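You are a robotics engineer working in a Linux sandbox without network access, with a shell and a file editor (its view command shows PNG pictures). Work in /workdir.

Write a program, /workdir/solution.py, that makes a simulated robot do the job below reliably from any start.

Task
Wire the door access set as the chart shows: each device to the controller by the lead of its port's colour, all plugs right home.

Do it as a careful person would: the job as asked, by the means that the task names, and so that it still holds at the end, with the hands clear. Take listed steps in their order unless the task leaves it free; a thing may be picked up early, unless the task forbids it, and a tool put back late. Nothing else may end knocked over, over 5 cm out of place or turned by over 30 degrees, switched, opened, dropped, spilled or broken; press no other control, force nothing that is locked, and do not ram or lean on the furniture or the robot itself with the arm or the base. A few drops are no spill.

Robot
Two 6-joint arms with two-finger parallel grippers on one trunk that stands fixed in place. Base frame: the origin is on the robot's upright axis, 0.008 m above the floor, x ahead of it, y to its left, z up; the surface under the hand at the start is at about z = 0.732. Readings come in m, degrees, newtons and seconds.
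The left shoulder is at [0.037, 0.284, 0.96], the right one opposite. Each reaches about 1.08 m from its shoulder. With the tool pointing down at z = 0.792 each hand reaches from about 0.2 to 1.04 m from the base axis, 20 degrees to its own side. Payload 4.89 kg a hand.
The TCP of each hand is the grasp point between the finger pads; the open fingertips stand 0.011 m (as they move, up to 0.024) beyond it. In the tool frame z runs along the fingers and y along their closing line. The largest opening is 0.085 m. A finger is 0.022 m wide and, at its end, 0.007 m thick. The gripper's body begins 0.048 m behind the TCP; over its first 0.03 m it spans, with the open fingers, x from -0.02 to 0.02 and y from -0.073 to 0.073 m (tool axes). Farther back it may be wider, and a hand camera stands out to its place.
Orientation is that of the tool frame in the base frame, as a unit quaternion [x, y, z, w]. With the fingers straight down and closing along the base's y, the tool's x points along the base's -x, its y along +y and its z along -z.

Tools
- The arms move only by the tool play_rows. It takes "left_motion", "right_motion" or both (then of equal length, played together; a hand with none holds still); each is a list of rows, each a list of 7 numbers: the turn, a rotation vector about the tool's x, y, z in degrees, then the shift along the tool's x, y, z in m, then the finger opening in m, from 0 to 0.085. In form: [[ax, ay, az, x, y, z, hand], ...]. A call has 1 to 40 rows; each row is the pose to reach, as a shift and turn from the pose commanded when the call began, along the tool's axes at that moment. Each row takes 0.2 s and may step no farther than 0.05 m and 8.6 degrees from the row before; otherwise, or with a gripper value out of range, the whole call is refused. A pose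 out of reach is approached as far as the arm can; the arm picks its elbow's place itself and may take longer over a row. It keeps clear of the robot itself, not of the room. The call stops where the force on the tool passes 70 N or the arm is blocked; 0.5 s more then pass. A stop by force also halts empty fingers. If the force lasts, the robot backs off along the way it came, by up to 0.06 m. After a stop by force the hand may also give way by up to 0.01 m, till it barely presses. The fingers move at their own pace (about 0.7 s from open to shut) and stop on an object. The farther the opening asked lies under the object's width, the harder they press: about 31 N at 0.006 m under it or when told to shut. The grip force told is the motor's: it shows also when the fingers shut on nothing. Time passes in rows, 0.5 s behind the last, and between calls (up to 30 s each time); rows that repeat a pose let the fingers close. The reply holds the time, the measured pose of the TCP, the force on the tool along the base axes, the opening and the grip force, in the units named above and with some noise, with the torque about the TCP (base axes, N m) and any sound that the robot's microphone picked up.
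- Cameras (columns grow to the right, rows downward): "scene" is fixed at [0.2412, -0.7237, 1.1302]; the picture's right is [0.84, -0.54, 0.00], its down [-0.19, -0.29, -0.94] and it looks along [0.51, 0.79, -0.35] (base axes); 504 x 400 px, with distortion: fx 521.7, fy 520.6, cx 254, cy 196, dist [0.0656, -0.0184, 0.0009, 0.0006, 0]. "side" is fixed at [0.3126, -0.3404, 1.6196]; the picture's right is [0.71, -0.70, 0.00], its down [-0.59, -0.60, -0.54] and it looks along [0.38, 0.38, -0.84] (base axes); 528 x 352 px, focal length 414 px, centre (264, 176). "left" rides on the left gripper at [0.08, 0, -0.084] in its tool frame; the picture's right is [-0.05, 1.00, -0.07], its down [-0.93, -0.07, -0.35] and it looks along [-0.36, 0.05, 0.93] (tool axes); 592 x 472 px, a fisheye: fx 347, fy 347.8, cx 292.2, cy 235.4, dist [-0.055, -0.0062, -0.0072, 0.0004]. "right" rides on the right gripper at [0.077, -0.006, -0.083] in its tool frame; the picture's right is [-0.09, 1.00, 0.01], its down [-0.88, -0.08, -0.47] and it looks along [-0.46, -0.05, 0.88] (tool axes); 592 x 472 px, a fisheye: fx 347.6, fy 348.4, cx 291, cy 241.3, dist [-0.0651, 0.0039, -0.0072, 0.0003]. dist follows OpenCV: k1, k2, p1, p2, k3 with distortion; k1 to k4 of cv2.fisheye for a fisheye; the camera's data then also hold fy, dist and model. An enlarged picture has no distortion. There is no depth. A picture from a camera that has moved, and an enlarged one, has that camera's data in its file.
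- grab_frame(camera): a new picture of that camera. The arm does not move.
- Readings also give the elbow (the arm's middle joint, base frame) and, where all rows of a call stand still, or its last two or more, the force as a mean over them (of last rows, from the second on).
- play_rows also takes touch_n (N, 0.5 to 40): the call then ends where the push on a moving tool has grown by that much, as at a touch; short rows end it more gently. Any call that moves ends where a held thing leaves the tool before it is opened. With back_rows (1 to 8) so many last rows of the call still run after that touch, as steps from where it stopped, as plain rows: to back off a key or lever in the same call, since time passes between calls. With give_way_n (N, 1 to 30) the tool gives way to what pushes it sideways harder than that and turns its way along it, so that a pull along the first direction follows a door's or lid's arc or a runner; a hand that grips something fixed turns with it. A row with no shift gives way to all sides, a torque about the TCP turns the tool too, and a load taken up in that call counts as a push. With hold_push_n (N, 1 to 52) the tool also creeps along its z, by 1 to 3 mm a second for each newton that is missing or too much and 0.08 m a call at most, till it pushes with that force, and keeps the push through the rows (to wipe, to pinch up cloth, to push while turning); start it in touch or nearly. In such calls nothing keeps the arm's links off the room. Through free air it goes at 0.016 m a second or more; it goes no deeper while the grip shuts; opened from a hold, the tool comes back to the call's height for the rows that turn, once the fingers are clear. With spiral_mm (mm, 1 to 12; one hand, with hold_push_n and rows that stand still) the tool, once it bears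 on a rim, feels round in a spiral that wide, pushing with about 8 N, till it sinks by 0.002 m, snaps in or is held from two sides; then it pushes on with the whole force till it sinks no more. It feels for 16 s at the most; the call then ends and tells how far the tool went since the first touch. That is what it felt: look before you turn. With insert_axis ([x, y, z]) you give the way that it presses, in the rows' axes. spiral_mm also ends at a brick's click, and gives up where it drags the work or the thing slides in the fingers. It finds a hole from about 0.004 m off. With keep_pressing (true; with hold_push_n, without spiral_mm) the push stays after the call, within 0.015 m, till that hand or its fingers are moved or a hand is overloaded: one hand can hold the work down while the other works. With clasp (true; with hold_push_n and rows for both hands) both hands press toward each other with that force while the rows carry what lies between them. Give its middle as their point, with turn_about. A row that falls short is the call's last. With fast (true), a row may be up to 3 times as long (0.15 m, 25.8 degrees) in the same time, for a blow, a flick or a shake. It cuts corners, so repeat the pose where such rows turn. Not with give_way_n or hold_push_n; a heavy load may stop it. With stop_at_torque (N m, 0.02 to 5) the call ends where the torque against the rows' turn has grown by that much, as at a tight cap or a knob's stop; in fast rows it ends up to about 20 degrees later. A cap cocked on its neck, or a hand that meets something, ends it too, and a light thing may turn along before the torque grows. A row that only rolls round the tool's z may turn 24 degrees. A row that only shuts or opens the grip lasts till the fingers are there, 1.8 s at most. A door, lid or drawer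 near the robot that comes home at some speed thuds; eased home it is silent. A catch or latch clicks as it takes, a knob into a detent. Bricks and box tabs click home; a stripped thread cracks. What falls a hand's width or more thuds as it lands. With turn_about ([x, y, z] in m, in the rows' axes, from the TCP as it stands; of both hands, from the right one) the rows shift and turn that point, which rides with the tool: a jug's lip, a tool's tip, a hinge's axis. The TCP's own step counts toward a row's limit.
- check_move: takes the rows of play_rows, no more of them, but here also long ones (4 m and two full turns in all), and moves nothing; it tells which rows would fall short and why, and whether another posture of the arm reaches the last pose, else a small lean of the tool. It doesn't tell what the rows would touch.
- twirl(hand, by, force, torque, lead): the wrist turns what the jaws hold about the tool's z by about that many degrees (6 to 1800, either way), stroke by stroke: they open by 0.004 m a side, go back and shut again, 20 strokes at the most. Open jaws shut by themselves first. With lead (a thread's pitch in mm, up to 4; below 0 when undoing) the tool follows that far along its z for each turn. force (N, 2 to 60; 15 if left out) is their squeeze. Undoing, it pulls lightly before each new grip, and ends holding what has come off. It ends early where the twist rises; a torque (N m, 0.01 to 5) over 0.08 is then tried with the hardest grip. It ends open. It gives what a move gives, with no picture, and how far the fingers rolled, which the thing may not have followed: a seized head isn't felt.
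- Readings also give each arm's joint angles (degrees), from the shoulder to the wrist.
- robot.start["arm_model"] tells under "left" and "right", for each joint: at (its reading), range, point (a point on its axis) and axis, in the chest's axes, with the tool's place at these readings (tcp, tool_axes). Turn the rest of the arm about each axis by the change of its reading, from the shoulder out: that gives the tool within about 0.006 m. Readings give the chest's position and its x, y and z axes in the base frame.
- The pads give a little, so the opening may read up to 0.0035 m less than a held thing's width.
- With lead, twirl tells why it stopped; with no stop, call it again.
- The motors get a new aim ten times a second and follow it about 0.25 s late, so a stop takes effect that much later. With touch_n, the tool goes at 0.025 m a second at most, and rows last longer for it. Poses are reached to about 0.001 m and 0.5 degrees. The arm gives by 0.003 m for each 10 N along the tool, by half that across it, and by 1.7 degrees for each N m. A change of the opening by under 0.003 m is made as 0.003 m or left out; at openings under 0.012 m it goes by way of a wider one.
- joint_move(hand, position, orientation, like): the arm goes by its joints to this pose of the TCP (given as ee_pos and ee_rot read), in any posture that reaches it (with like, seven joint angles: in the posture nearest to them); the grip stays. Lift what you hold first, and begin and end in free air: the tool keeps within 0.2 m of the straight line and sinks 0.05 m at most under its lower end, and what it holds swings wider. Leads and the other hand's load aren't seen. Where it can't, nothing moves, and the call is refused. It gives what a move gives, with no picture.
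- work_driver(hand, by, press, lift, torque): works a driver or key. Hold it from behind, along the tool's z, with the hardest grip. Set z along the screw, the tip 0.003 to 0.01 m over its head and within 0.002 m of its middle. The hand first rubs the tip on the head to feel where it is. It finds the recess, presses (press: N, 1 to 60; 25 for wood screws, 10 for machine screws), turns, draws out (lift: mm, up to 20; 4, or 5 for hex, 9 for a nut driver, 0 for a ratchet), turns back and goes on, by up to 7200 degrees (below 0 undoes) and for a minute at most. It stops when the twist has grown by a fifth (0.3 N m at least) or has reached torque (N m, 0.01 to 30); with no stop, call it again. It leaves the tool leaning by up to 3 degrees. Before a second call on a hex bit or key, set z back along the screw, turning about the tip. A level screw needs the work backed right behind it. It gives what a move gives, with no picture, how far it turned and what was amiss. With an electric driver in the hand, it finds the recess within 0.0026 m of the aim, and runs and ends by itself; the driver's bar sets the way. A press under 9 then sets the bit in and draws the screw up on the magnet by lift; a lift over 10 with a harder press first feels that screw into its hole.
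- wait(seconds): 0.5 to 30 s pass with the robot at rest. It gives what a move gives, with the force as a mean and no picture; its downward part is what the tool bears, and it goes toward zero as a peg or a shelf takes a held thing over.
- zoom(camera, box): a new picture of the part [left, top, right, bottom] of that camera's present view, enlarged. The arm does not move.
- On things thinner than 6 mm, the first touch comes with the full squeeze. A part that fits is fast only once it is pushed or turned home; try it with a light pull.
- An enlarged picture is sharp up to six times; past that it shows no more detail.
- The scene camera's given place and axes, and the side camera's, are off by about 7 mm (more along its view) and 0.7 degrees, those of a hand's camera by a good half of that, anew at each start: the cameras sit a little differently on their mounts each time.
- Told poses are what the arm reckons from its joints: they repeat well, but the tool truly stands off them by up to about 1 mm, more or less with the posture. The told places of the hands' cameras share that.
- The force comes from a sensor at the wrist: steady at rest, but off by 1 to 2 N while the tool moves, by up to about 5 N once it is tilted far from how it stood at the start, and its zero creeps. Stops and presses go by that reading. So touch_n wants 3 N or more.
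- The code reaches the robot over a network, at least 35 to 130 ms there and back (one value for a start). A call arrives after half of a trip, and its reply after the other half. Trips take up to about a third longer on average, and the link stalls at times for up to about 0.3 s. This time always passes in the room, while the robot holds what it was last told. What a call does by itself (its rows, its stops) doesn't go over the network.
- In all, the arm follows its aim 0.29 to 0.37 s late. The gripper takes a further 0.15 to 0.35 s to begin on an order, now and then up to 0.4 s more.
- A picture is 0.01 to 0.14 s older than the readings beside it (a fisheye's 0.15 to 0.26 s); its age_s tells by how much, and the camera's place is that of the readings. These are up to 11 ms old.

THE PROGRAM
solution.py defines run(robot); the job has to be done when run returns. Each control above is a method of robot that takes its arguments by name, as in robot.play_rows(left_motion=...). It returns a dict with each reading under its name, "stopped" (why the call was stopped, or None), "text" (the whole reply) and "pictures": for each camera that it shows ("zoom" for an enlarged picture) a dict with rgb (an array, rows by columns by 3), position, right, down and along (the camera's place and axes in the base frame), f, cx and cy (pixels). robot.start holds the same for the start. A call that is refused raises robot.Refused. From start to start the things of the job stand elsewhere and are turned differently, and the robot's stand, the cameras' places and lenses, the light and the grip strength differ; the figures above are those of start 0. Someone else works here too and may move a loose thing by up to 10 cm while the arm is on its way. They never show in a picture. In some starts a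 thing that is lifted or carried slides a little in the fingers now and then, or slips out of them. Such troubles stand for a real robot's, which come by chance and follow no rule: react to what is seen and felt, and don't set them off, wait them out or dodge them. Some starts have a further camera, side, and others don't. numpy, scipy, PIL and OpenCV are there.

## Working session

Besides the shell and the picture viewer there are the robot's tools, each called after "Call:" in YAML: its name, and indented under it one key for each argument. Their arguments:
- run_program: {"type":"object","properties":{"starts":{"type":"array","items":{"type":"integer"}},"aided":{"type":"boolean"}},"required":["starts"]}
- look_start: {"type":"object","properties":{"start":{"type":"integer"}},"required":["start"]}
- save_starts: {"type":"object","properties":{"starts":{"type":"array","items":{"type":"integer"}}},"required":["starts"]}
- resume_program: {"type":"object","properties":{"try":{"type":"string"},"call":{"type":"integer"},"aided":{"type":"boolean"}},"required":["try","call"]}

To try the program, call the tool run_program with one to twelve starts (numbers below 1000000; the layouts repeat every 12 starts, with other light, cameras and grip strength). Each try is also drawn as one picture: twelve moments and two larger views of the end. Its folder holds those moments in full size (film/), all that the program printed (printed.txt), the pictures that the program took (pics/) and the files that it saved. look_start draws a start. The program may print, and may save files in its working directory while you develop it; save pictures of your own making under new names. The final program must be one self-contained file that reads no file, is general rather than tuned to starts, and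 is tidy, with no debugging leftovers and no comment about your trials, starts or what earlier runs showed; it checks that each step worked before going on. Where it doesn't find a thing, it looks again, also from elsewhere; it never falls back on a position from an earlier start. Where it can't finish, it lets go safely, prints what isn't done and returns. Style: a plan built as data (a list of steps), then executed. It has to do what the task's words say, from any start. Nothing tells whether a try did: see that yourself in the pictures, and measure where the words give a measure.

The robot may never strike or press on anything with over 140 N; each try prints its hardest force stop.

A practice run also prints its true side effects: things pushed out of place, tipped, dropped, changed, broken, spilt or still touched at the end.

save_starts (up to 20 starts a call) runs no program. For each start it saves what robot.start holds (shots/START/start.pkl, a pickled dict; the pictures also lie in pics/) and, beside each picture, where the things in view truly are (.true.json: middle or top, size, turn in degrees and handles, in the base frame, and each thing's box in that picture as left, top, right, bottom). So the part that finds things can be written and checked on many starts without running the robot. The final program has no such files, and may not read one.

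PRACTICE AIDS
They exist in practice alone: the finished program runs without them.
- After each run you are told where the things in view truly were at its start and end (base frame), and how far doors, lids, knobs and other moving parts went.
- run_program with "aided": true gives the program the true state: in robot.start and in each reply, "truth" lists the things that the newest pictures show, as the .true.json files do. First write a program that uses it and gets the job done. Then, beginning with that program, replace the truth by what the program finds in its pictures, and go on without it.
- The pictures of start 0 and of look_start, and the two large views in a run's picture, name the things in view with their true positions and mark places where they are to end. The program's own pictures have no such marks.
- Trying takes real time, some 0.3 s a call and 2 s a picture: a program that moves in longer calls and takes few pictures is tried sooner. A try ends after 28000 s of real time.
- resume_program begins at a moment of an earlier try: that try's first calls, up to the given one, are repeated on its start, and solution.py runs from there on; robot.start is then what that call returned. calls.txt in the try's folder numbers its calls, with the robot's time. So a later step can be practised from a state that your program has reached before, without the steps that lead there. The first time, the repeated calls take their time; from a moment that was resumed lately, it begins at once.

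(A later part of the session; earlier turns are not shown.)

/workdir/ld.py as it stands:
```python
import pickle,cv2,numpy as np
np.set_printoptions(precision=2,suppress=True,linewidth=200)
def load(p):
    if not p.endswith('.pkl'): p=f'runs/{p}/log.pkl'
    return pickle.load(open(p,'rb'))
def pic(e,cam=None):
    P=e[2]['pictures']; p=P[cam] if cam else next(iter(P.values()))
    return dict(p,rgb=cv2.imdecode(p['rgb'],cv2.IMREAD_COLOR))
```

Call:
run_program:
  starts: [498300,613405,411146,479055,404560,281777,560586,849859,978296,474849,329614,975143]

```text
start 498300: the program ran to its end; ended at 626 s after 392 calls; force stops 0; side effects: none; picture: runs/021_start498300/film.png
truly, at the start (base frame, m): blue lead middle [0.678, 0.205, 0.735]; blue plug middle [0.794, 0.266, 0.739], turned -85.0 degrees; blue plug middle [0.77, 0.198, 0.739], turned -59.0 degrees; red lead middle [0.61, 0.044, 0.735]; red plug middle [0.701, 0.04, 0.739], turned -130.0 degrees; red plug middle [0.698, -0.055, 0.739], turned -147.0 degrees; yellow lead middle [0.717, -0.066, 0.735]; yellow plug middle [0.822, -0.072, 0.739], turned -114.0 degrees; yellow plug middle [0.824, -0.101, 0.739], turned -89.0 degrees; orange lead middle [0.665, -0.238, 0.735]; orange plug middle [0.768, -0.161, 0.739], turned -82.0 degrees; orange plug middle [0.772, -0.277, 0.739], turned -78.0 degrees; green lead middle [0.569, -0.288, 0.733]; green plug middle [0.663, -0.233, 0.739], turned -85.0 degrees; green plug middle [0.695, -0.313, 0.739], turned -85.0 degrees
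truly, at the end (base frame, m): blue lead middle [0.74, 0.057, 0.751]; blue plug middle [0.844, 0.094, 0.766], turned -92.0 degrees; blue plug middle [0.84, -0.034, 0.766], turned -92.0 degrees; red lead middle [0.742, 0.088, 0.749]; red plug middle [0.846, 0.187, 0.766], turned -92.0 degrees; red plug middle [0.839, 0.006, 0.766], turned -92.0 degrees; yellow lead middle [0.728, -0.168, 0.748]; yellow plug middle [0.837, -0.112, 0.766], turned -92.0 degrees; yellow plug middle [0.833, -0.23, 0.766], turned -92.0 degrees; orange lead middle [0.737, -0.263, 0.749]; orange plug middle [0.834, -0.152, 0.767], turned -91.0 degrees; orange plug middle [0.827, -0.38, 0.766], turned -92.0 degrees; green lead middle [0.74, -0.185, 0.753]; green plug middle [0.839, -0.073, 0.766], turned -92.0 degrees; green plug middle [0.831, -0.305, 0.766], turned -92.0 degrees
red port of the device: the plug has shifted in the fingers
All ten plugs are home.

start 613405: the program ran to its end; ended at 766 s after 460 calls; force stops 0; side effects: none; picture: runs/021_start613405/film.png
truly, at the start (base frame, m): blue lead middle [0.614, 0.157, 0.751]; blue plug middle [0.73, 0.212, 0.755], turned -85.0 degrees; blue plug middle [0.717, 0.1, 0.755], turned -93.0 degrees; red lead middle [0.7, 0.118, 0.751]; red plug middle [0.817, 0.16, 0.755], turned -96.0 degrees; red plug middle [0.794, 0.085, 0.755], turned -72.0 degrees; yellow lead middle [0.711, -0.026, 0.752]; yellow plug middle [0.809, -0.024, 0.755], turned -124.0 degrees; yellow plug middle [0.806, -0.121, 0.755], turned -122.0 degrees; orange lead middle [0.639, -0.079, 0.751]; orange plug middle [0.734, -0.049, 0.755], turned -106.0 degrees; orange plug middle [0.758, -0.116, 0.755], turned -90.0 degrees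; green lead middle [0.644, -0.281, 0.751]; green plug middle [0.721, -0.163, 0.755], turned -57.0 degrees; green plug middle [0.767, -0.366, 0.755], turned -105.0 degrees
truly, at the end (base frame, m): blue lead middle [0.749, 0.052, 0.764]; blue plug middle [0.851, 0.123, 0.781], turned -86.0 degrees; blue plug middle [0.86, -0.004, 0.781], turned -88.0 degrees; red lead middle [0.749, 0.117, 0.764]; red plug middle [0.843, 0.215, 0.781], turned -86.0 degrees; red plug middle [0.856, 0.033, 0.781], turned -86.0 degrees; yellow lead middle [0.764, -0.151, 0.763]; yellow plug middle [0.866, -0.082, 0.781], turned -86.0 degrees; yellow plug middle [0.874, -0.2, 0.781], turned -86.0 degrees; orange lead middle [0.782, -0.244, 0.767]; orange plug middle [0.867, -0.121, 0.782], turned -86.0 degrees; orange plug middle [0.883, -0.35, 0.781], turned -86.0 degrees; green lead middle [0.777, -0.161, 0.764]; green plug middle [0.863, -0.044, 0.781], turned -85.0 degrees; green plug middle [0.88, -0.275, 0.781], turned -87.0 degrees
orange port of the device: the lead is caught
yellow port of the controller: the lead is caught
All ten plugs are home.

start 411146: the program ran to its end; ended at 577 s after 353 calls; force stops 0; side effects: none; picture: runs/021_start411146/film.png
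truly, at the start (base frame, m): blue lead middle [0.604, 0.176, 0.733]; blue plug middle [0.706, 0.145, 0.74], turned -126.0 degrees; blue plug middle [0.696, 0.108, 0.74], turned -113.0 degrees; red lead middle [0.657, -0.021, 0.737]; red plug middle [0.773, 0.01, 0.74], turned -97.0 degrees; red plug middle [0.753, -0.092, 0.74], turned -104.0 degrees; yellow lead middle [0.681, -0.076, 0.736]; yellow plug middle [0.793, -0.009, 0.74], turned -78.0 degrees; yellow plug middle [0.786, -0.138, 0.74], turned -91.0 degrees; orange lead middle [0.726, -0.083, 0.738]; orange plug middle [0.85, -0.016, 0.74], turned -69.0 degrees; orange plug middle [0.806, -0.176, 0.74], turned -111.0 degrees; green lead middle [0.648, -0.4, 0.736]; green plug middle [0.754, -0.324, 0.74], turned -82.0 degrees; green plug middle [0.743, -0.436, 0.74], turned -38.0 degrees
truly, at the end (base frame, m): blue lead middle [0.775, 0.027, 0.75]; blue plug middle [0.882, 0.101, 0.767], turned -93.0 degrees; blue plug middle [0.876, -0.027, 0.766], turned -92.0 degrees; red lead middle [0.78, 0.108, 0.749]; red plug middle [0.884, 0.195, 0.766], turned -92.0 degrees; red plug middle [0.876, 0.012, 0.767], turned -93.0 degrees; yellow lead middle [0.763, -0.16, 0.749]; yellow plug middle [0.873, -0.103, 0.767], turned -92.0 degrees; yellow plug middle [0.868, -0.222, 0.766], turned -93.0 degrees; orange lead middle [0.772, -0.251, 0.749]; orange plug middle [0.87, -0.142, 0.767], turned -92.0 degrees; orange plug middle [0.859, -0.372, 0.766], turned -93.0 degrees; green lead middle [0.777, -0.169, 0.752]; green plug middle [0.875, -0.065, 0.767], turned -92.0 degrees; green plug middle [0.865, -0.297, 0.767], turned -93.0 degrees
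All ten plugs are home.

start 479055: the program ran to its end; ended at 1333 s after 756 calls; force stops 0; side effects: none; picture: runs/021_start479055/film.png
truly, at the start (base frame, m): blue lead middle [0.722, 0.458, 0.741]; blue plug middle [0.864, 0.483, 0.745], turned -96.0 degrees; blue plug middle [0.783, 0.404, 0.745], turned -64.0 degrees; red lead middle [0.641, 0.23, 0.742]; red plug middle [0.727, 0.329, 0.745], turned -72.0 degrees; red plug middle [0.749, 0.21, 0.745], turned -56.0 degrees; yellow lead middle [0.644, 0.135, 0.741]; yellow plug middle [0.768, 0.173, 0.745], turned -86.0 degrees; yellow plug middle [0.739, 0.101, 0.745], turned -91.0 degrees; orange lead middle [0.697, -0.047, 0.742]; orange plug middle [0.79, 0.026, 0.745], turned -77.0 degrees; orange plug middle [0.813, -0.071, 0.745], turned -77.0 degrees; green lead middle [0.652, -0.116, 0.741]; green plug middle [0.772, -0.121, 0.745], turned -118.0 degrees; green plug middle [0.728, -0.21, 0.745], turned -116.0 degrees
truly, at the end (base frame, m): blue lead middle [0.743, 0.238, 0.757]; blue plug middle [0.847, 0.306, 0.771], turned -86.0 degrees; blue plug middle [0.854, 0.178, 0.771], turned -89.0 degrees; red lead middle [0.691, 0.357, 0.748]; red plug middle [0.841, 0.399, 0.771], turned -87.0 degrees; red plug middle [0.719, 0.238, 0.748], turned -110.0 degrees; yellow lead middle [0.755, 0.03, 0.753]; yellow plug middle [0.858, 0.101, 0.771], turned -87.0 degrees; yellow plug middle [0.864, -0.018, 0.771], turned -87.0 degrees; orange lead middle [0.772, -0.058, 0.754]; orange plug middle [0.858, 0.062, 0.771], turned -87.0 degrees; orange plug middle [0.87, -0.167, 0.771], turned -87.0 degrees; green lead middle [0.768, 0.019, 0.758]; green plug middle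 [0.857, 0.139, 0.771], turned -87.0 degrees; green plug middle [0.869, -0.092, 0.771], turned -87.0 degrees
red port of the controller: the plug did not snap home
red port of the controller: the lead is caught
wire the set: not every plug is home
wire the set: not every plug is home
wire the set: not every plug is home
Not done: red port of the controller

start 404560: the program ran to its end; ended at 582 s after 362 calls; force stops 0; side effects: none; picture: runs/021_start404560/film.png
truly, at the start (base frame, m): blue lead middle [0.71, 0.256, 0.737]; blue plug middle [0.805, 0.315, 0.741], turned -76.0 degrees; blue plug middle [0.832, 0.205, 0.741], turned -98.0 degrees; red lead middle [0.618, 0.052, 0.736]; red plug middle [0.732, 0.106, 0.741], turned -75.0 degrees; red plug middle [0.719, 0.005, 0.742], turned -88.0 degrees; yellow lead middle [0.719, 0.005, 0.738]; yellow plug middle [0.821, 0.014, 0.741], turned -120.0 degrees; yellow plug middle [0.821, -0.038, 0.741], turned -65.0 degrees; orange lead middle [0.638, -0.077, 0.737]; orange plug middle [0.765, -0.017, 0.741], turned -85.0 degrees; orange plug middle [0.719, -0.157, 0.741], turned -84.0 degrees; green lead middle [0.704, -0.172, 0.738]; green plug middle [0.835, -0.135, 0.741], turned -102.0 degrees; green plug middle [0.78, -0.267, 0.741], turned -108.0 degrees
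truly, at the end (base frame, m): blue lead middle [0.767, 0.136, 0.753]; blue plug middle [0.868, 0.173, 0.768], turned -90.0 degrees; blue plug middle [0.868, 0.046, 0.768], turned -91.0 degrees; red lead middle [0.766, 0.167, 0.751]; red plug middle [0.867, 0.266, 0.768], turned -89.0 degrees; red plug middle [0.866, 0.085, 0.768], turned -90.0 degrees; yellow lead middle [0.76, -0.084, 0.749]; yellow plug middle [0.868, -0.033, 0.767], turned -90.0 degrees; yellow plug middle [0.867, -0.15, 0.768], turned -90.0 degrees; orange lead middle [0.772, -0.183, 0.752]; orange plug middle [0.866, -0.072, 0.768], turned -90.0 degrees; orange plug middle [0.865, -0.3, 0.768], turned -91.0 degrees; green lead middle [0.774, -0.111, 0.751]; green plug middle [0.868, 0.006, 0.768], turned -90.0 degrees; green plug middle [0.867, -0.225, 0.767], turned -90.0 degrees
All ten plugs are home.

start 281777: the program did not end by itself; ended at 518 s after 333 calls; force stops 0; side effects: access orange lead is still touched; picture: runs/021_start281777/film.png
truly, at the start (base frame, m): blue lead middle [0.626, 0.1, 0.74]; blue plug middle [0.68, 0.166, 0.745], turned -95.0 degrees; blue plug middle [0.769, 0.103, 0.745], turned -63.0 degrees; red lead middle [0.723, 0.089, 0.742]; red plug middle [0.836, 0.156, 0.745], turned -102.0 degrees; red plug middle [0.815, 0.058, 0.745], turned -102.0 degrees; yellow lead middle [0.708, -0.077, 0.742]; yellow plug middle [0.771, -0.036, 0.745], turned -111.0 degrees; yellow plug middle [0.849, -0.093, 0.745], turned -78.0 degrees; orange lead middle [0.65, -0.141, 0.741]; orange plug middle [0.766, -0.1, 0.745], turned -84.0 degrees; orange plug middle [0.74, -0.181, 0.745], turned -58.0 degrees; green lead middle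 [0.702, -0.341, 0.741]; green plug middle [0.838, -0.314, 0.745], turned -103.0 degrees; green plug middle [0.777, -0.418, 0.745], turned -95.0 degrees
truly, at the end (base frame, m): blue lead middle [0.758, 0.032, 0.756]; blue plug middle [0.867, 0.092, 0.773], turned -91.0 degrees; blue plug middle [0.864, -0.035, 0.772], turned -91.0 degrees; red lead middle [0.77, 0.074, 0.757]; red plug middle [0.868, 0.185, 0.772], turned -91.0 degrees; red plug middle [0.864, 0.005, 0.772], turned -92.0 degrees; yellow lead middle [0.737, -0.14, 0.742]; yellow plug middle [0.773, -0.036, 0.745], turned -59.0 degrees; yellow plug middle [0.851, -0.091, 0.745], turned -37.0 degrees; orange lead middle [0.77, -0.26, 0.749]; orange plug middle [0.859, -0.155, 0.771], turned -91.0 degrees; orange plug middle [0.854, -0.382, 0.772], turned -91.0 degrees; green lead middle [0.766, -0.191, 0.757]; green plug middle [0.864, -0.075, 0.772], turned -91.0 degrees; green plug middle [0.858, -0.307, 0.772], turned -92.0 degrees; wiring chart middle [1.146, -0.102, 0.879], turned -87.0 degrees
yellow port of the device: the cable is not between the fingers
yellow port of the device: there is no room to grip the plug
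yellow port of the device: there is no room to grip the plug
yellow port of the device: there is no room to grip the plug
yellow port of the device: there is no room to grip the plug
yellow port of the device: there is no room to grip the plug
yellow port of the device: there is no room to grip the plug

start 560586: the program ran to its end; ended at 633 s after 378 calls; force stops 0; side effects: none; picture: runs/021_start560586/film.png
truly, at the start (base frame, m): blue lead middle [0.725, 0.13, 0.745]; blue plug middle [0.815, 0.222, 0.749], turned -56.0 degrees; blue plug middle [0.808, 0.162, 0.749], turned -34.0 degrees; red lead middle [0.633, 0.085, 0.747]; red plug middle [0.735, 0.027, 0.75], turned -100.0 degrees; red plug middle [0.685, 0.005, 0.749], turned -122.0 degrees; yellow lead middle [0.723, 0.047, 0.747]; yellow plug middle [0.849, 0.051, 0.749], turned -153.0 degrees; yellow plug middle [0.77, -0.052, 0.749], turned -135.0 degrees; orange lead middle [0.692, -0.13, 0.745]; orange plug middle [0.799, -0.079, 0.749], turned -83.0 degrees; orange plug middle [0.794, -0.137, 0.749], turned -69.0 degrees; green lead middle [0.679, -0.334, 0.745]; green plug middle [0.804, -0.289, 0.749], turned -94.0 degrees; green plug middle [0.768, -0.409, 0.749], turned -97.0 degrees
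truly, at the end (base frame, m): blue lead middle [0.767, 0.123, 0.759]; blue plug middle [0.875, 0.16, 0.775], turned -95.0 degrees; blue plug middle [0.863, 0.031, 0.775], turned -96.0 degrees; red lead middle [0.775, 0.156, 0.761]; red plug middle [0.881, 0.253, 0.775], turned -95.0 degrees; red plug middle [0.865, 0.069, 0.775], turned -95.0 degrees; yellow lead middle [0.75, -0.118, 0.757]; yellow plug middle [0.856, -0.043, 0.775], turned -95.0 degrees; yellow plug middle [0.846, -0.162, 0.775], turned -95.0 degrees; orange lead middle [0.75, -0.184, 0.758]; orange plug middle [0.851, -0.081, 0.775], turned -95.0 degrees; orange plug middle [0.83, -0.312, 0.775], turned -96.0 degrees; green lead middle [0.756, -0.115, 0.758]; green plug middle [0.86, -0.006, 0.775], turned -95.0 degrees; green plug middle [0.839, -0.237, 0.775], turned -96.0 degrees
yellow port of the device: the fingers met something beside the plug
All ten plugs are home.

start 849859: the program ran to its end; ended at 622 s after 383 calls; force stops 0; side effects: none; picture: runs/021_start849859/film.png
truly, at the start (base frame, m): blue lead middle [0.609, 0.206, 0.747]; blue plug middle [0.71, 0.291, 0.752], turned -97.0 degrees; blue plug middle [0.716, 0.11, 0.753], turned -104.0 degrees; red lead middle [0.719, 0.125, 0.748]; red plug middle [0.821, 0.154, 0.752], turned -101.0 degrees; red plug middle [0.826, 0.125, 0.752], turned -64.0 degrees; yellow lead middle [0.716, 0.022, 0.748]; yellow plug middle [0.844, 0.025, 0.752], turned -120.0 degrees; yellow plug middle [0.795, -0.043, 0.752], turned -108.0 degrees; orange lead middle [0.69, -0.138, 0.748]; orange plug middle [0.809, -0.123, 0.752], turned -108.0 degrees; orange plug middle [0.779, -0.218, 0.752], turned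 -108.0 degrees; green lead middle [0.619, -0.195, 0.749]; green plug middle [0.748, -0.166, 0.752], turned -111.0 degrees; green plug middle [0.685, -0.314, 0.752], turned -122.0 degrees
truly, at the end (base frame, m): blue lead middle [0.76, 0.08, 0.762]; blue plug middle [0.868, 0.149, 0.78], turned -90.0 degrees; blue plug middle [0.867, 0.021, 0.779], turned -90.0 degrees; red lead middle [0.765, 0.152, 0.762]; red plug middle [0.866, 0.242, 0.779], turned -90.0 degrees; red plug middle [0.866, 0.061, 0.779], turned -90.0 degrees; yellow lead middle [0.76, -0.124, 0.761]; yellow plug middle [0.867, -0.057, 0.779], turned -90.0 degrees; yellow plug middle [0.867, -0.175, 0.779], turned -90.0 degrees; orange lead middle [0.771, -0.21, 0.762]; orange plug middle [0.865, -0.097, 0.78], turned -90.0 degrees; orange plug middle [0.864, -0.325, 0.779], turned -91.0 degrees; green lead middle [0.772, -0.134, 0.767]; green plug middle [0.868, -0.018, 0.78], turned -90.0 degrees; green plug middle [0.867, -0.25, 0.779], turned -90.0 degrees
All ten plugs are home.

start 978296: the program ran to its end; ended at 1215 s after 668 calls; force stops 0; side effects: none; picture: runs/021_start978296/film.png
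truly, at the start (base frame, m): blue lead middle [0.742, 0.328, 0.735]; blue plug middle [0.846, 0.413, 0.738], turned -48.0 degrees; blue plug middle [0.82, 0.343, 0.738], turned -42.0 degrees; red lead middle [0.71, 0.159, 0.736]; red plug middle [0.784, 0.251, 0.738], turned -64.0 degrees; red plug middle [0.829, 0.161, 0.738], turned -64.0 degrees; yellow lead middle [0.691, 0.091, 0.735]; yellow plug middle [0.81, 0.117, 0.739], turned -102.0 degrees; yellow plug middle [0.785, 0.019, 0.738], turned -102.0 degrees; orange lead middle [0.676, -0.077, 0.735]; orange plug middle [0.811, -0.075, 0.738], turned -95.0 degrees; orange plug middle [0.744, -0.106, 0.738], turned -73.0 degrees; green lead middle [0.678, -0.182, 0.735]; green plug middle [0.804, -0.228, 0.738], turned -140.0 degrees; green plug middle [0.726, -0.256, 0.738], turned -110.0 degrees
truly, at the end (base frame, m): blue lead middle [0.773, 0.154, 0.747]; blue plug middle [0.878, 0.211, 0.765], turned -89.0 degrees; blue plug middle [0.879, 0.082, 0.764], turned -90.0 degrees; red lead middle [0.746, 0.23, 0.741]; red plug middle [0.876, 0.305, 0.764], turned -90.0 degrees; red plug middle [0.81, 0.119, 0.738], turned -111.0 degrees; yellow lead middle [0.779, -0.027, 0.746]; yellow plug middle [0.879, 0.007, 0.764], turned -91.0 degrees; yellow plug middle [0.879, -0.112, 0.764], turned -91.0 degrees; orange lead middle [0.792, -0.134, 0.747]; orange plug middle [0.877, -0.032, 0.764], turned -90.0 degrees; orange plug middle [0.877, -0.262, 0.764], turned -91.0 degrees; green lead middle [0.787, -0.076, 0.75]; green plug middle [0.879, 0.045, 0.765], turned -90.0 degrees; green plug middle [0.879, -0.187, 0.764], turned -90.0 degrees
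red port of the device: the plug has shifted in the fingers
red port of the controller: the plug is not where it was seen
red port of the controller: the plug is not where it was seen
red port of the controller: the plug is not where it was seen
red port of the controller: the plug is not where it was seen
red port of the controller: the plug is not where it was seen
red port of the controller: the plug does not lie as it did
red port of the controller: the plug is not where it was seen
red port of the controller: the plug is not where it was seen
red port of the controller: the plug does not lie as it did
red port of the controller: the plug has shifted in the fingers
red port of the controller: the plug has shifted in the fingers
red port of the controller: the plug has shifted in the fingers
red port of the controller: the plug has shifted in the fingers
red port of the controller: the plug has shifted in the fingers
red port of the controller: the plug has shifted in the fingers
wire the set: not every plug is home
wire the set: not every plug is home
wire the set: not every plug is home
Not done: red port of the controller

start 474849: the program ran to its end; ended at 559 s after 368 calls; force stops 0; side effects: none; picture: runs/021_start474849/film.png
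truly, at the start (base frame, m): blue lead middle [0.686, 0.205, 0.754]; blue plug middle [0.78, 0.273, 0.757], turned -84.0 degrees; blue plug middle [0.806, 0.178, 0.757], turned -74.0 degrees; red lead middle [0.746, 0.188, 0.753]; red plug middle [0.852, 0.186, 0.757], turned -130.0 degrees; red plug middle [0.835, 0.111, 0.757], turned -94.0 degrees; yellow lead middle [0.711, 0.021, 0.753]; yellow plug middle [0.84, 0.072, 0.757], turned -83.0 degrees; yellow plug middle [0.8, -0.031, 0.757], turned -86.0 degrees; orange lead middle [0.698, -0.039, 0.754]; orange plug middle [0.81, 0.025, 0.757], turned -85.0 degrees; orange plug middle [0.799, -0.084, 0.757], turned -79.0 degrees; green lead middle [0.72, -0.25, 0.753]; green plug middle [0.832, -0.195, 0.757], turned -89.0 degrees; green plug middle [0.818, -0.29, 0.757], turned -55.0 degrees
truly, at the end (base frame, m): blue lead middle [0.757, 0.129, 0.767]; blue plug middle [0.861, 0.197, 0.783], turned -87.0 degrees; blue plug middle [0.868, 0.069, 0.783], turned -87.0 degrees; red lead middle [0.759, 0.196, 0.766]; red plug middle [0.854, 0.29, 0.783], turned -87.0 degrees; red plug middle [0.864, 0.108, 0.783], turned -87.0 degrees; yellow lead middle [0.769, -0.074, 0.764]; yellow plug middle [0.872, -0.008, 0.783], turned -87.0 degrees; yellow plug middle [0.879, -0.126, 0.783], turned -87.0 degrees; orange lead middle [0.785, -0.164, 0.768]; orange plug middle [0.872, -0.047, 0.783], turned -86.0 degrees; orange plug middle [0.885, -0.275, 0.783], turned -88.0 degrees; green lead middle [0.782, -0.088, 0.77]; green plug middle [0.87, 0.031, 0.783], turned -87.0 degrees; green plug middle [0.883, -0.201, 0.783], turned -87.0 degrees
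All ten plugs are home.

start 329614: the program ran to its end; ended at 619 s after 372 calls; force stops 0; side effects: none; picture: runs/021_start329614/film.png
truly, at the start (base frame, m): blue lead middle [0.665, 0.328, 0.739]; blue plug middle [0.755, 0.374, 0.743], turned -110.0 degrees; blue plug middle [0.78, 0.233, 0.743], turned -117.0 degrees; red lead middle [0.69, 0.085, 0.741]; red plug middle [0.768, 0.16, 0.743], turned -61.0 degrees; red plug middle [0.814, 0.032, 0.743], turned -74.0 degrees; yellow lead middle [0.694, 0.036, 0.739]; yellow plug middle [0.801, 0.066, 0.743], turned -125.0 degrees; yellow plug middle [0.795, -0.037, 0.743], turned -109.0 degrees; orange lead middle [0.596, -0.051, 0.737]; orange plug middle [0.698, 0.037, 0.744], turned -76.0 degrees; orange plug middle [0.702, -0.105, 0.744], turned -78.0 degrees; green lead middle [0.707, -0.126, 0.739]; green plug middle [0.826, -0.107, 0.743], turned -106.0 degrees; green plug middle [0.799, -0.204, 0.743], turned -106.0 degrees
truly, at the end (base frame, m): blue lead middle [0.746, 0.14, 0.754]; blue plug middle [0.847, 0.21, 0.769], turned -86.0 degrees; blue plug middle [0.857, 0.081, 0.769], turned -86.0 degrees; red lead middle [0.758, 0.189, 0.755]; red plug middle [0.838, 0.302, 0.769], turned -84.0 degrees; red plug middle [0.852, 0.119, 0.769], turned -86.0 degrees; yellow lead middle [0.766, -0.082, 0.752]; yellow plug middle [0.862, 0.005, 0.769], turned -86.0 degrees; yellow plug middle [0.871, -0.113, 0.769], turned -85.0 degrees; orange lead middle [0.779, -0.156, 0.756]; orange plug middle [0.864, -0.033, 0.769], turned -85.0 degrees; orange plug middle [0.881, -0.263, 0.769], turned -87.0 degrees; green lead middle [0.775, -0.08, 0.755]; green plug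 middle [0.86, 0.043, 0.769], turned -86.0 degrees; green plug middle [0.877, -0.188, 0.769], turned -86.0 degrees
All ten plugs are home.

start 975143: the program ran to its end; ended at 935 s after 520 calls; force stops 8, the hardest at 115 N; side effects: access blue lead is still touched; picture: runs/021_start975143/film.png
truly, at the start (base frame, m): blue lead middle [0.707, 0.242, 0.748]; blue plug middle [0.797, 0.298, 0.752], turned -79.0 degrees; blue plug middle [0.821, 0.266, 0.752], turned -64.0 degrees; red lead middle [0.707, 0.001, 0.748]; red plug middle [0.797, 0.081, 0.752], turned -74.0 degrees; red plug middle [0.825, -0.014, 0.752], turned -73.0 degrees; yellow lead middle [0.713, -0.007, 0.75]; yellow plug middle [0.832, 0.042, 0.752], turned -91.0 degrees; yellow plug middle [0.814, -0.063, 0.752], turned -89.0 degrees; orange lead middle [0.641, -0.052, 0.751]; orange plug middle [0.756, 0.012, 0.752], turned -63.0 degrees; orange plug middle [0.738, -0.093, 0.752], turned -83.0 degrees; green lead middle [0.72, -0.41, 0.748]; green plug middle [0.74, -0.267, 0.752], turned -28.0 degrees; green plug middle [0.84, -0.389, 0.752], turned -40.0 degrees
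truly, at the end (base frame, m): blue lead middle [0.784, 0.107, 0.785]; blue plug middle [0.868, 0.154, 0.779], turned -90.0 degrees; blue plug middle [0.866, 0.028, 0.78], turned -94.0 degrees; red lead middle [0.774, 0.144, 0.77]; red plug middle [0.866, 0.247, 0.779], turned -89.0 degrees; red plug middle [0.866, 0.066, 0.779], turned -91.0 degrees; yellow lead middle [0.759, -0.109, 0.762]; yellow plug middle [0.867, -0.052, 0.779], turned -90.0 degrees; yellow plug middle [0.866, -0.17, 0.779], turned -90.0 degrees; orange lead middle [0.77, -0.201, 0.763]; orange plug middle [0.865, -0.092, 0.779], turned -90.0 degrees; orange plug middle [0.863, -0.32, 0.779], turned -91.0 degrees; green lead middle [0.771, -0.128, 0.765]; green plug middle [0.867, -0.013, 0.78], turned -90.0 degrees; green plug middle [0.866, -0.245, 0.779], turned -91.0 degrees; wiring chart middle [1.163, -0.112, 0.87], turned -92.0 degrees
red port of the controller: the fingers met something beside the plug
red port of the controller: the lead is caught
red port of the controller: the fingers met something beside the plug
red port of the controller: the fingers met something beside the plug
red port of the controller: the lead is caught
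red port of the controller: the fingers met something beside the plug
red port of the controller: the fingers do not hold the plug alone
red port of the controller: the lead is caught
wire the set: the left hand did not get there
wire the set: the left hand did not get there
wire the set: the left hand did not get there
clear the hands: a hand was stopped on its way
clear the hands: a hand was stopped on its way
All ten plugs are home.
```

```bash
cd /workdir && md5sum solution.py final.py && ls runs/021_start281777 && cat runs/021_start281777/printed.txt | tail; tail -5 runs/021_start281777/calls.txt; echo; grep -n "" runs/021_start479055/notes.txt | sed -n '1,400p' | awk -F: '$1>70' | cut -c1-190 | head -90; cat sv.py mv.py lg.py
```

```text
703a7944b53715f4fc4ceb3368a98c52  solution.py
91af7f3abf9d8fcbc4bb77f2e4a2cdd2  final.py
calls.txt
film
film.png
pics
printed.txt
solution.py
yellow port of the device: the cable is not between the fingers
yellow port of the device: there is no room to grip the plug
yellow port of the device: there is no room to grip the plug
yellow port of the device: there is no room to grip the plug
yellow port of the device: there is no room to grip the plug
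yellow port of the device: there is no room to grip the plug
yellow port of the device: there is no room to grip the plug
329 507.7 s zoom
330 510.1 s play_rows
331 510.2 s zoom
332 514.3 s play_rows
333 517.7 s play_rows

71:313 p65 grip body cost 0.4 at [-2.0, -0.1, -5.8] open 26.2 lean 0.2 entry [0.0, 0.0, 0.0] tip False to_port True
72:316 p66 approach q 1.00 moved [-0.3, 0.1, -0.7] z -0.9 ypr [27.3, 0.2, 0.1]
73:319 p66 down off [0.0, -0.0, 0.9] F [-0.7 -0.3  0.8] w 26.0
74:321 p66 shut w 15.6 F [-0.5 -0.6  1.1] held [-2.4, 0.0, 21.4] grip 34.7
75:324 p66 carry w 15.2 F [-0.2 -0.4 -0.2] 
76:328 p66 carry w 15.2 F [-0.4 -0.9  0.1] 
77:328 p67 hold q 0.89 by [1.1, -0.2, -0.4] [0.0, -0.7, -0.0]
78:340 p67 push 8.8:0 7.0:6 4.9:10 3.9:13 1.5:12 -0.1:14! -0.1:19 -0.2:25 side [5. 4.] 
79:348 p69 loose r0.96 r0.95 g0.86
80:348 p69 choose green port of the device right to_port True at [ 0.753 -0.106] yaw -72 bury 0.0 tangle 0.0 first 2.0
81:354 p71 examine q 0.95 z -0.3 ypr [-75.7, 1.6, -0.5]
82:354 p71 grip sweep cost 3.3 at [-1.8, 0.0, -5.7] open 22.1 lean 0.2 entry [-14.0, 0.0, 0.0] tip True to_port True
83:357 p72 approach q 0.97 moved [0.1, -0.3, 0.1] z -0.2 ypr [-76.0, 1.2, -0.5]
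84:366 p72 down off [0.4, 0.9, 2.7] F [0.7 0.2 2. ] w 22.1
85:367 p72 shut w 15.2 F [ 0.4 -0.3  1.3] held [-3.0, -0.6, 23.5] grip 34.6
86:371 p72 carry w 15.2 F [-0.1 -0.3  0.4] 
87:376 p72 carry w 15.6 F [-0.3  0.5  0.8] 
88:376 p73 hold q 0.94 by [-0.0, -0.1, -0.4] [-0.1, 1.3, 0.1]
89:387 p73 push 12.6:-0 9.7:3 6.5:4 4.7:8 0.7:10! -0.5:16 -0.6:23 side [-3.  5.] 
90:399 p75 loose r0.96 r0.94
91:399 p75 choose red port of the device left to_port True at [0.734 0.322] yaw 24 bury 0.0 tangle 0.1 first 0.8
92:404 p77 examine q 0.99 z -0.5 ypr [20.3, -0.2, 1.8]
93:404 p77 grip body cost 0.6 at [-2.0, 0.8, -5.5] open 24.4 lean 0.2 entry [0.0, 0.0, 0.0] tip False to_port True
94:407 p78 approach q 0.99 moved [-0.0, 0.3, 0.5] z 0.1 ypr [20.2, -0.0, 0.4]
95:411 p78 down off [-0.2, -0.0, -0.3] F [-0.4 -0.3  1.2] w 24.8
96:412 p78 shut w 15.2 F [-0.2 -0.1  1. ] held [-2.9, -1.1, 20.3] grip 34.4
97:415 p78 carry w 15.2 F [-0.3 -0.2  0.2] 
98:422 p78 carry w 15.2 F [-0.1 -0.5  0.1] 
99:422 p79 hold q 0.88 by [0.6, -0.3, -0.6] [0.0, -0.9, -0.0]
100:434 p79 push 8.6:1 6.7:5 4.6:10 3.5:13 2.0:14 -0.3:14! -0.9:19 -1.1:27 side [2. 7.] 
101:440 p81 loose r0.97
102:440 p81 choose red port of the controller left to_port True at [0.758 0.206] yaw -12 bury 0.0 tangle 0.0 first 1.8
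103:446 p83 examine q 1.00 z -0.1 ypr [-13.0, -0.6, 0.4]
104:446 p83 grip body cost 2.9 at [-2.1, -0.0, -5.8] open 26.1 lean 0.2 entry [0.0, 0.0, 0.0] tip False to_port True
105:449 p84 approach q 1.00 moved [0.0, -0.0, -0.2] z -0.3 ypr [-13.1, -0.1, -0.0]
106:453 p84 down off [0.1, 0.3, 2.6] F [-0.3 -0.3  1.5] w 26.5
107:454 p84 shut w 15.6 F [ 0.  -1.8  3.3] held [-2.1, 0.8, 23.2] grip 34.4
108:458 p84 carry w 15.6 F [-0.1 -0.4 -0.2] 
109:462 p84 carry w 15.6 F [-0.1  0.2  0.4] 
110:462 p85 hold q 0.69 by [1.2, 0.1, 0.3] [-0.5, -2.1, 0.3]
111:467 p85 push 8.9:0 8.5:11 8.0:16 side [2. 0.] NOSNAP
112:471 p85 carry w 15.6 F [-0.2 -0.4 -0.2] 
113:471 p86 hold q 0.80 by [1.1, -0.2, -0.7] [0.8, -4.5, 0.9]
114:480 p86 push 8.1:0 8.1:9 7.0:17 side [1. 0.] NOSNAP
115:500 p86 SPIRAL [7.4, -1.4, -3.7]
116:511 p86 push 4.2:11 3.4:14 2.5:17 1.1:19 -0.4:21 -1.6:23 -3.4:25 -4.1:27 -6.7:27 side [ 3. -0.] NOSNAP
117:516 p86 TROUBLE the plug did not snap home
118:519 p86 carry w 15.2 F [0.  0.2 0.3] 
119:519 p86 layout by [-36.5, 2.0, -54.6]
120:521 p86 carry w 15.2 F [ 0.3 -0.4  0.3] 
121:535 p88 loose r0.97
122:535 p88 choose red port of the controller left to_port True at [0.784 0.217] yaw 6 bury 0.0 tangle 0.0 first 0.2
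123:542 p90 examine q 0.92 z 8.6 ypr [4.3, -28.0, -31.4]
124:542 p90 grip body cost 0.4 at [-5.4, 3.1, -5.1] open 30.9 lean 0.2 entry [0.0, 0.0, 0.0] tip False to_port True
125:548 p91 approach q 0.93 moved [0.2, 0.4, -0.4] z 8.2 ypr [4.6, -28.3, -29.2]
126:551 p91 down off [-0.0, 0.2, -0.4] F [ 0.5 -0.4  0.5] w 30.8
127:553 p91 shut w 15.6 F [ 0.7 -0.4  0.6] held [-1.7, -0.6, 25.3] grip 35.0
128:556 p91 carry w 15.6 F [ 0.8 -0.8 -0.3] 
129:556 p91 layout by [-15.3, -7.6, -52.3]
130:558 p91 carry w 15.6 F [ 0.2  1.3 -0.5] 
131:568 p93 loose r0.97
132:568 p93 choose red port of the controller left to_port True at [0.757 0.219] yaw 6 bury 0.0 tangle 0.0 first 0.3
133:575 p95 examine q 0.92 z 5.6 ypr [1.6, -20.2, -12.1]
134:575 p95 grip body cost 0.4 at [-4.3, 1.2, -5.7] open 28.6 lean 0.2 entry [0.0, 0.0, 0.0] tip False to_port True
135:578 p96 approach q 0.92 moved [0.2, 0.3, 0.4] z 6.0 ypr [2.5, -21.7, -12.3]
136:582 p96 down off [-0.0, -0.0, -0.2] F [-0.4 -0.4  0.7] w 28.8
137:583 p96 shut w 15.2 F [ 0.  -0.7  0.7] held [-2.8, -0.2, 19.5] grip 34.7
138:586 p96 carry w 15.2 F [-0.4 -0.3 -0.5] 
139:586 p96 layout by [1.8, 4.0, -54.9]
140:588 p96 carry w 15.2 F [ 0.6  0.3 -0.5] 
141:598 p98 loose r0.96
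142:598 p98 choose red port of the controller left to_port True at [0.75  0.222] yaw 0 bury 0.0 tangle 0.0 first 0.2
143:604 p100 examine q 1.00 z 4.4 ypr [-2.8, -16.1, -2.3]
144:604 p100 grip body cost 0.4 at [-3.6, 0.2, -5.2] open 26.5 lean 0.2 entry [0.0, 0.0, 0.0] tip False to_port True
145:608 p101 approach q 0.99 moved [0.3, 0.1, 0.0] z 4.5 ypr [-2.1, -17.0, -4.6]
146:611 p101 down off [0.4, 0.0, -0.3] F [-0.1 -1.   0.3] w 26.9
147:613 p101 shut w 15.6 F [-0.4 -0.7  0.4] held [-2.5, -0.1, 19.9] grip 34.6
148:616 p101 carry w 15.2 F [-0.3 -0.6 -0.1] 
149:616 p101 layout by [1.9, 1.6, -54.8]
150:618 p101 carry w 15.2 F [-0.5  0.3 -0.2] 
151:628 p103 loose r0.98
152:628 p103 choose red port of the controller left to_port True at [0.742 0.222] yaw -6 bury 0.0 tangle 0.0 first 0.2
153:634 p105 examine q 1.00 z 3.7 ypr [-4.9, -14.9, -4.2]
154:634 p105 grip sweep cost 3.3 at [-3.5, 0.4, -5.5] open 23.0 lean 0.2 entry [-14.0, 0.0, 0.0] tip False to_port True
155:638 p106 approach q 1.00 moved [0.1, 0.2, -0.1] z 3.6 ypr [-4.6, -15.2, -2.6]
156:646 p106 down off [1.1, -0.3, 0.3] F [-0.1 -0.6  0.7] w 22.8
157:648 p106 shut w 15.6 F [-0.4 -0.4  0.4] held [-1.7, 0.3, 20.5] grip 34.6
158:651 p106 carry w 15.6 F [ 0.2 -0.7 -0.3] 
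159:651 p106 layout by [6.7, 1.0, -55.4]
160:653 p106 carry w 15.6 F [-0.4  0.3 -0.5] 
# ortho views of the surveys of runs: sv.py cols RUN:sel RUN:sel ...
import sys
from ld import *
from core import *
from mont import mont
ims=[]
for a in sys.argv[2:]:
    run,sel=a.split(':',1); L=load(run)
    n=[e[1] for e in L if e[1].get('tag')=='ports'][0]; P=np.array([p[2] for p in n['ports']]); c=(P[0]+P[-1])/2
    I=[i for i,e in enumerate(L) if e[1].get('tag')=='survey']; pics=[i for i,e in enumerate(L) if e[0] in('zoom','grab_frame')]
    for i in np.atleast_1d(eval(f'np.array(I)[{sel}]')):
        J=[j for j in pics if j>i][:2]; V=[View(pic(L[j]),L[j][1]['camera'],n['fixes'][L[j][1]['camera']]) for j in J]
        st=0.0015 if int(sys.argv[1])>2 else 0.001
        g=level_grid((c[0]-0.3,c[1]-0.4),(c[0]+0.06,c[1]+0.4),c[2]-0.02,st); out=np.zeros(g.shape,np.uint8); seam=(V[0].pose.at[1]+V[1].pose.at[1])/2
        for v in V:
            rgb,seen=v.sample(g); m=seen&((g[...,1]>seam)==(v.pose.at[1]>seam)); out[m]=rgb[m]
        im=np.uint8(255*(out[::-1,::-1,::-1]/255.)**0.7).copy(); cv2.putText(im,f'{run} p{pics.index(J[1])}',(5,im.shape[0]-6),0,0.5,(255,255,255),1)
        lo=[e[1] for e in L[i:] if e[1].get('tag')=='loose'][0]
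        for col,at,yaw in lo['plugs']:
            f=lambda p:(int((g[-1,-1,1]-p[1])/st),int((g[-1,-1,0]-p[0])/st))
            cv2.line(im,f(at),f(at+0.02*heading(yaw)[:,0]),(0,0,0),1); cv2.circle(im,f(at),2,(255,255,255),-1)
        ims.append(im)
cv2.imwrite('v/a.png',mont(ims,int(sys.argv[1])))
# montage of logged pictures from several runs: mv.py cols scale RUN:i,j,k ...
import sys
from ld import *
from mont import mont
ims=[]
for a in sys.argv[3:]:
    run,sel=a.split(':'); L=load(run); I=[i for i,e in enumerate(L) if e[0] in('zoom','grab_frame')]
    for k in eval(f'[{sel}]'):
        im=pic(L[I[k]])['rgb'][::-1,::-1,::-1].copy(); im=np.uint8(255*(im/255.)**0.75); cv2.putText(im,f'{run} {k}',(5,25),0,0.9,(255,255,255),2); ims.append(im)
cv2.imwrite('v/a.png',mont(ims,int(sys.argv[1]),float(sys.argv[2])))
import sys
from ld import *
L=load(sys.argv[1]); h=sys.argv[2]
for e in L:
    if e[0]=='play_rows' and float(sys.argv[3])<e[2]['clock']<float(sys.argv[4]): print(e[2]['clock'],e[2][h+'_ee_pos'],e[2][h+'_contact_force'],e[2][h+'_width'],len(e[1].get(h+'_motion',[])),e[1].get('touch_n'),(e[2]['stopped'] or '')[:70])
```

```bash
cd /workdir && sed -n 204,340p src/f_job.py
```

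```text
    # ------------------------------------------------------------ choosing

    def map_at(self, point):
        return min(self.maps, key=lambda ground: np.linalg.norm((ground.view.pose.at - point)[:2])
                   - ground.values(ground.seen, point[None])[0])

    def others(self, plug):
        return [other for other in self.loose if np.linalg.norm((other.pose.at - plug.pose.at)[:2]) > 0.012]

    @staticmethod
    def strain(arm, lean, poses):
        """By how much holding a plug at these poses is beyond the arm's easy reach."""
        spare = min(arm.spare_reach(tips_at(pose.at + height * UP, pose.yaw, lean))
                    for pose in poses for height in (-0.007, LIFT))
        return max(0.0, SPARE_REACH - spare, max(-pose.at[1] * SIDE[arm.hand] for pose in poses) - 0.24)

    def arm_for(self, plug, port):
        """The arm that reaches both the plug and the port, or else the plug."""
        poses = [plug.pose, self.board.seat(port)]
        return min(self.arms, key=lambda arm: (min(self.strain(arm, lean, poses[:1]) for lean in LEANS + BACKWARD_LEANS),
                                               min(self.strain(arm, lean, poses) for lean in LEANS) > 0,
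                                               max(-pose.at[1] * SIDE[arm.hand] for pose in poses)))

    def moves_of(self, colour):
        """The loose plugs of a lead with their ports, so that its two ends do not cross."""
        ports = self.board.empty_ports(colour)
        plugs = sorted((plug for plug in self.loose if plug.colour == colour),
                       key=lambda plug: -plug.pose.out([-0.04, 0, 0])[1])
        if len(plugs) == 1:
            ports.sort(key=lambda port: np.linalg.norm(port.pose.at - plugs[0].pose.at))
        return [Move(plug, port) for plug, port in zip(plugs, ports)]

    def tangle(self, move, later, crossings):
        """How badly a move would drag about or fence in the plug of a later one."""
        taken, now, goal = move.plug.pose.at, later.plug.pose.at, later.port.pose.at
        if move.port.colour == later.port.colour:
            spread = np.sign(move.port.pose.at[1] - goal[1]) * (move.port.pose.at[1] - now[1])
            return np.interp(spread, (-0.02, 0.06, 0.2), (6.0, 1.0, 0.0))
        riding = max(sum(0.5 + 3.0 * np.exp(-np.sum(((at - now) / 0.05) ** 2 + ((at - taken) / 0.12) ** 2))
                         for at in seen[later.port.colour]) for seen in crossings)
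        right, left = sorted(port.pose.at[1] for port in self.ports if port.colour == move.port.colour)
        fenced_in = right < now[1] < left and self.board.distance(now) < 0.17
        return riding + 6.0 * fenced_in * abs(goal[1] - np.clip(goal[1], right, left))

    def choose(self):
        """The next move, in an order that takes upper leads first and covers no loose plug."""
        moves = [move for colour in HUES for move in self.moves_of(colour)]
        leads = [move.port.colour for move in moves]
        crossings = {lead: [ground.crossings(lead) for ground in self.maps[:2]] for lead in set(leads)}
        burial, tangle = np.zeros((2, len(moves), len(moves)))
        for (i, move), (j, other) in itertools.permutations(enumerate(moves), 2):
            burial[i, j] = self.board.burial(move.port, other.plug.pose.at, leads[i] != leads[j])
            tangle[i, j] = self.tangle(move, other, crossings[leads[i]])
        first = []
        for move in moves:
            ground = self.map_at(move.plug.pose.at)
            grips = rated_grips(move.plug, ground, ground.obstacles(move.plug, self.others(move.plug)))
            unpaired = leads.count(move.port.colour) < len(self.board.empty_ports(move.port.colour))
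            first.append(0.6 * min(8.0, *(grip.cost for grip in grips)) + 2.0 * max(0, self.failures[move.port] - 2)
                         + 8.0 * unpaired + 20.0 * max(0.0, 0.75 - move.plug.quality))
        index = best_order(burial + tangle, first, leads)
        move, in_the_way = moves[index], moves[burial[index].argmax()]
        if burial[index].max() > 2.5 and (move.port, in_the_way.port) not in self.cleared:
            self.cleared.add((move.port, in_the_way.port))
            move = replace(in_the_way, to_port=False)
        move.arm = self.arm_for(move.plug, move.port)
        note("choose", f"{move.port.name} {move.arm.hand} to_port {move.to_port} at {np.round(move.plug.pose.at[:2], 3)} yaw {np.degrees(move.plug.pose.yaw):.0f} bury {burial[index].max():.1f} tangle {tangle[index].sum():.1f} first {first[index]:.1f}")  # DEV
        return move

    # ------------------------------------------------------------ picking up

    def view_from_side(self, move):
        arm, plug = move.arm, move.plug

        def drawback(pose):
            eye = (pose * arm.mount).at
            return (max(0.0, SPARE_REACH - arm.spare_reach(pose)) + max(0.0, -self.board.distance(pose.at) - 0.02)
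                    + 0.02 * self.board.is_hit_by(plug.pose.at + np.linspace(0.05, 0.35, 15)[:, None] * (eye - plug.pose.at))
                    - 0.01 * pose.at[1] * SIDE[arm.hand])

        arm.go(min((arm.aim.shifted(side * 0.12 * heading(plug.pose.yaw)[:, 1]) for side in (1, -1)), key=drawback), rest=3)
        return arm.look_at(plug.pose.at + 0.006 * UP, 0.042)

    def examine(self, move):
        """Measures the plug from above and from one side, and settles how to grip it."""
        rough, board, others = move.plug, self.board, self.others(move.plug)
        view = self.view_from_above(move.arm, rough.pose, 0.2, 0.1, behind=0.02)
        grid = Pose(rough.pose.at, heading(rough.pose.yaw)).out(level_grid((-0.13, -0.09), (0.07, 0.09), 0.0, 0.0007))
        ground = Map(view, self.palettes[view.hand], board, grid)
        near = [seen for seen in ground.loose_plugs(rough.colour) if np.linalg.norm(seen.pose.at - rough.pose.at) < 0.035]
        plug = max(near + [replace(rough, quality=rough.quality * 0.7)],
                   key=lambda seen: seen.quality - 8 * np.linalg.norm(seen.pose.at - rough.pose.at))
        move.shots = [self.shot(view, plug.colour)]
        move.plug = fit_plug(move.shots, plug, [0.003, 0.003, 0.0003, 0.01, 0.01, 0.1], board.scale)
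        move.shots.append(self.shot(self.view_from_side(move), plug.colour))
        move.plug = plug = fit_loose_plug(move.shots, move.plug, board.scale)
        note("examine", f"q {plug.quality:.2f} z {mm(plug.pose.at[2] - board.half[2] - board.table)} ypr {eul(plug.pose.axes)}")  # DEV
        if plug.quality < 0.3:
            raise Trouble("the plug is not where it was seen")
        obstacles = ground.obstacles(plug, others)
        nose = ground.covered(plug.pose.out(BOX * [0.014, 0.009, 0.004] + [0.018, 0, 0]))
        move.tip_covered = (obstacles[0] & nose).sum() * ground.step ** 2 > 1e-5
        self.settle_grip(move, rated_grips(plug, ground, obstacles))

    def settle_grip(self, move, grips):
        """Takes the cheapest grip that the arm reaches and for which the gripper has room."""
        whole_way = [lean for lean in LEANS
                     if not self.strain(move.arm, lean, [move.plug.pose, self.board.seat(move.port)])]
        extras = {lean: 1.5 * abs(lean - LEANS[0]) + 2.0 * (move.to_port and lean not in whole_way)
                  for lean in LEANS + BACKWARD_LEANS}
        choices = sorted(itertools.product(grips, extras), key=lambda choice: choice[0].cost + extras[choice[1]]
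                         + 2.5 * self.failures[move.port, choice[0].kind])
        for grip in (replace(grip, lean=lean) for grip, lean in choices if grip.cost < WORST_GRIP):
            if grip.fits(self.board) and self.strain(move.arm, grip.lean, [grip.place]) < 0.01:
                move.grip = grip
                move.to_port = move.to_port and grip.kind != "cable" and grip.lean in whole_way
                note("grip", f"{grip.kind} cost {grip.cost:.1f} at {mm(move.plug.pose.into(grip.place.at))} open {mm(grip.opening)} lean {grip.lean} entry {mm(grip.entry)} tip {move.tip_covered} to_port {move.to_port}")  # DEV
                return
        raise Trouble("there is no room to grip the plug")

    def approach(self, move):
        """Hovers over the plug and measures it once more, from close by."""
        arm, grip, board = move.arm, move.grip, self.board
        hover = backed(grip.tool, HOVER / np.cos(grip.lean))
        if arm.go(backed(hover, 0.04), hover, width=max(grip.opening, 0.024), step=0.025, rest=3):
            raise Trouble("the way to the plug is blocked")
        if grip.kind == "cable":
            return
        move.shots.append(self.shot(arm.look_at(move.plug.pose.at, 0.032), move.plug.colour))
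        plug = fit_plug(move.shots, move.plug, [0.002, 0.002, 0.002, 0.1, 0.1, 0.1], board.scale)
        note("approach", f"q {plug.quality:.2f} moved {mm(move.plug.pose.into(plug.pose.at))} z {mm(plug.pose.at[2] - board.half[2] - board.table)} ypr {eul(plug.pose.axes)}")  # DEV
        if overlap(move.shots[-1:], plug.pose, board.scale) < 0.3:
            raise Trouble("the plug does not lie as it did")
        bottom = plug.pose.at[2] - board.half[2]
        if abs(bottom - board.table) < 0.0015 and abs(plug.pose.axes[2, :2]).max() < 0.035:
            board.table_heights.append(bottom)
            flat = Pose(np.r_[plug.pose.at[:2], board.table + board.half[2]], heading(plug.pose.yaw))
```

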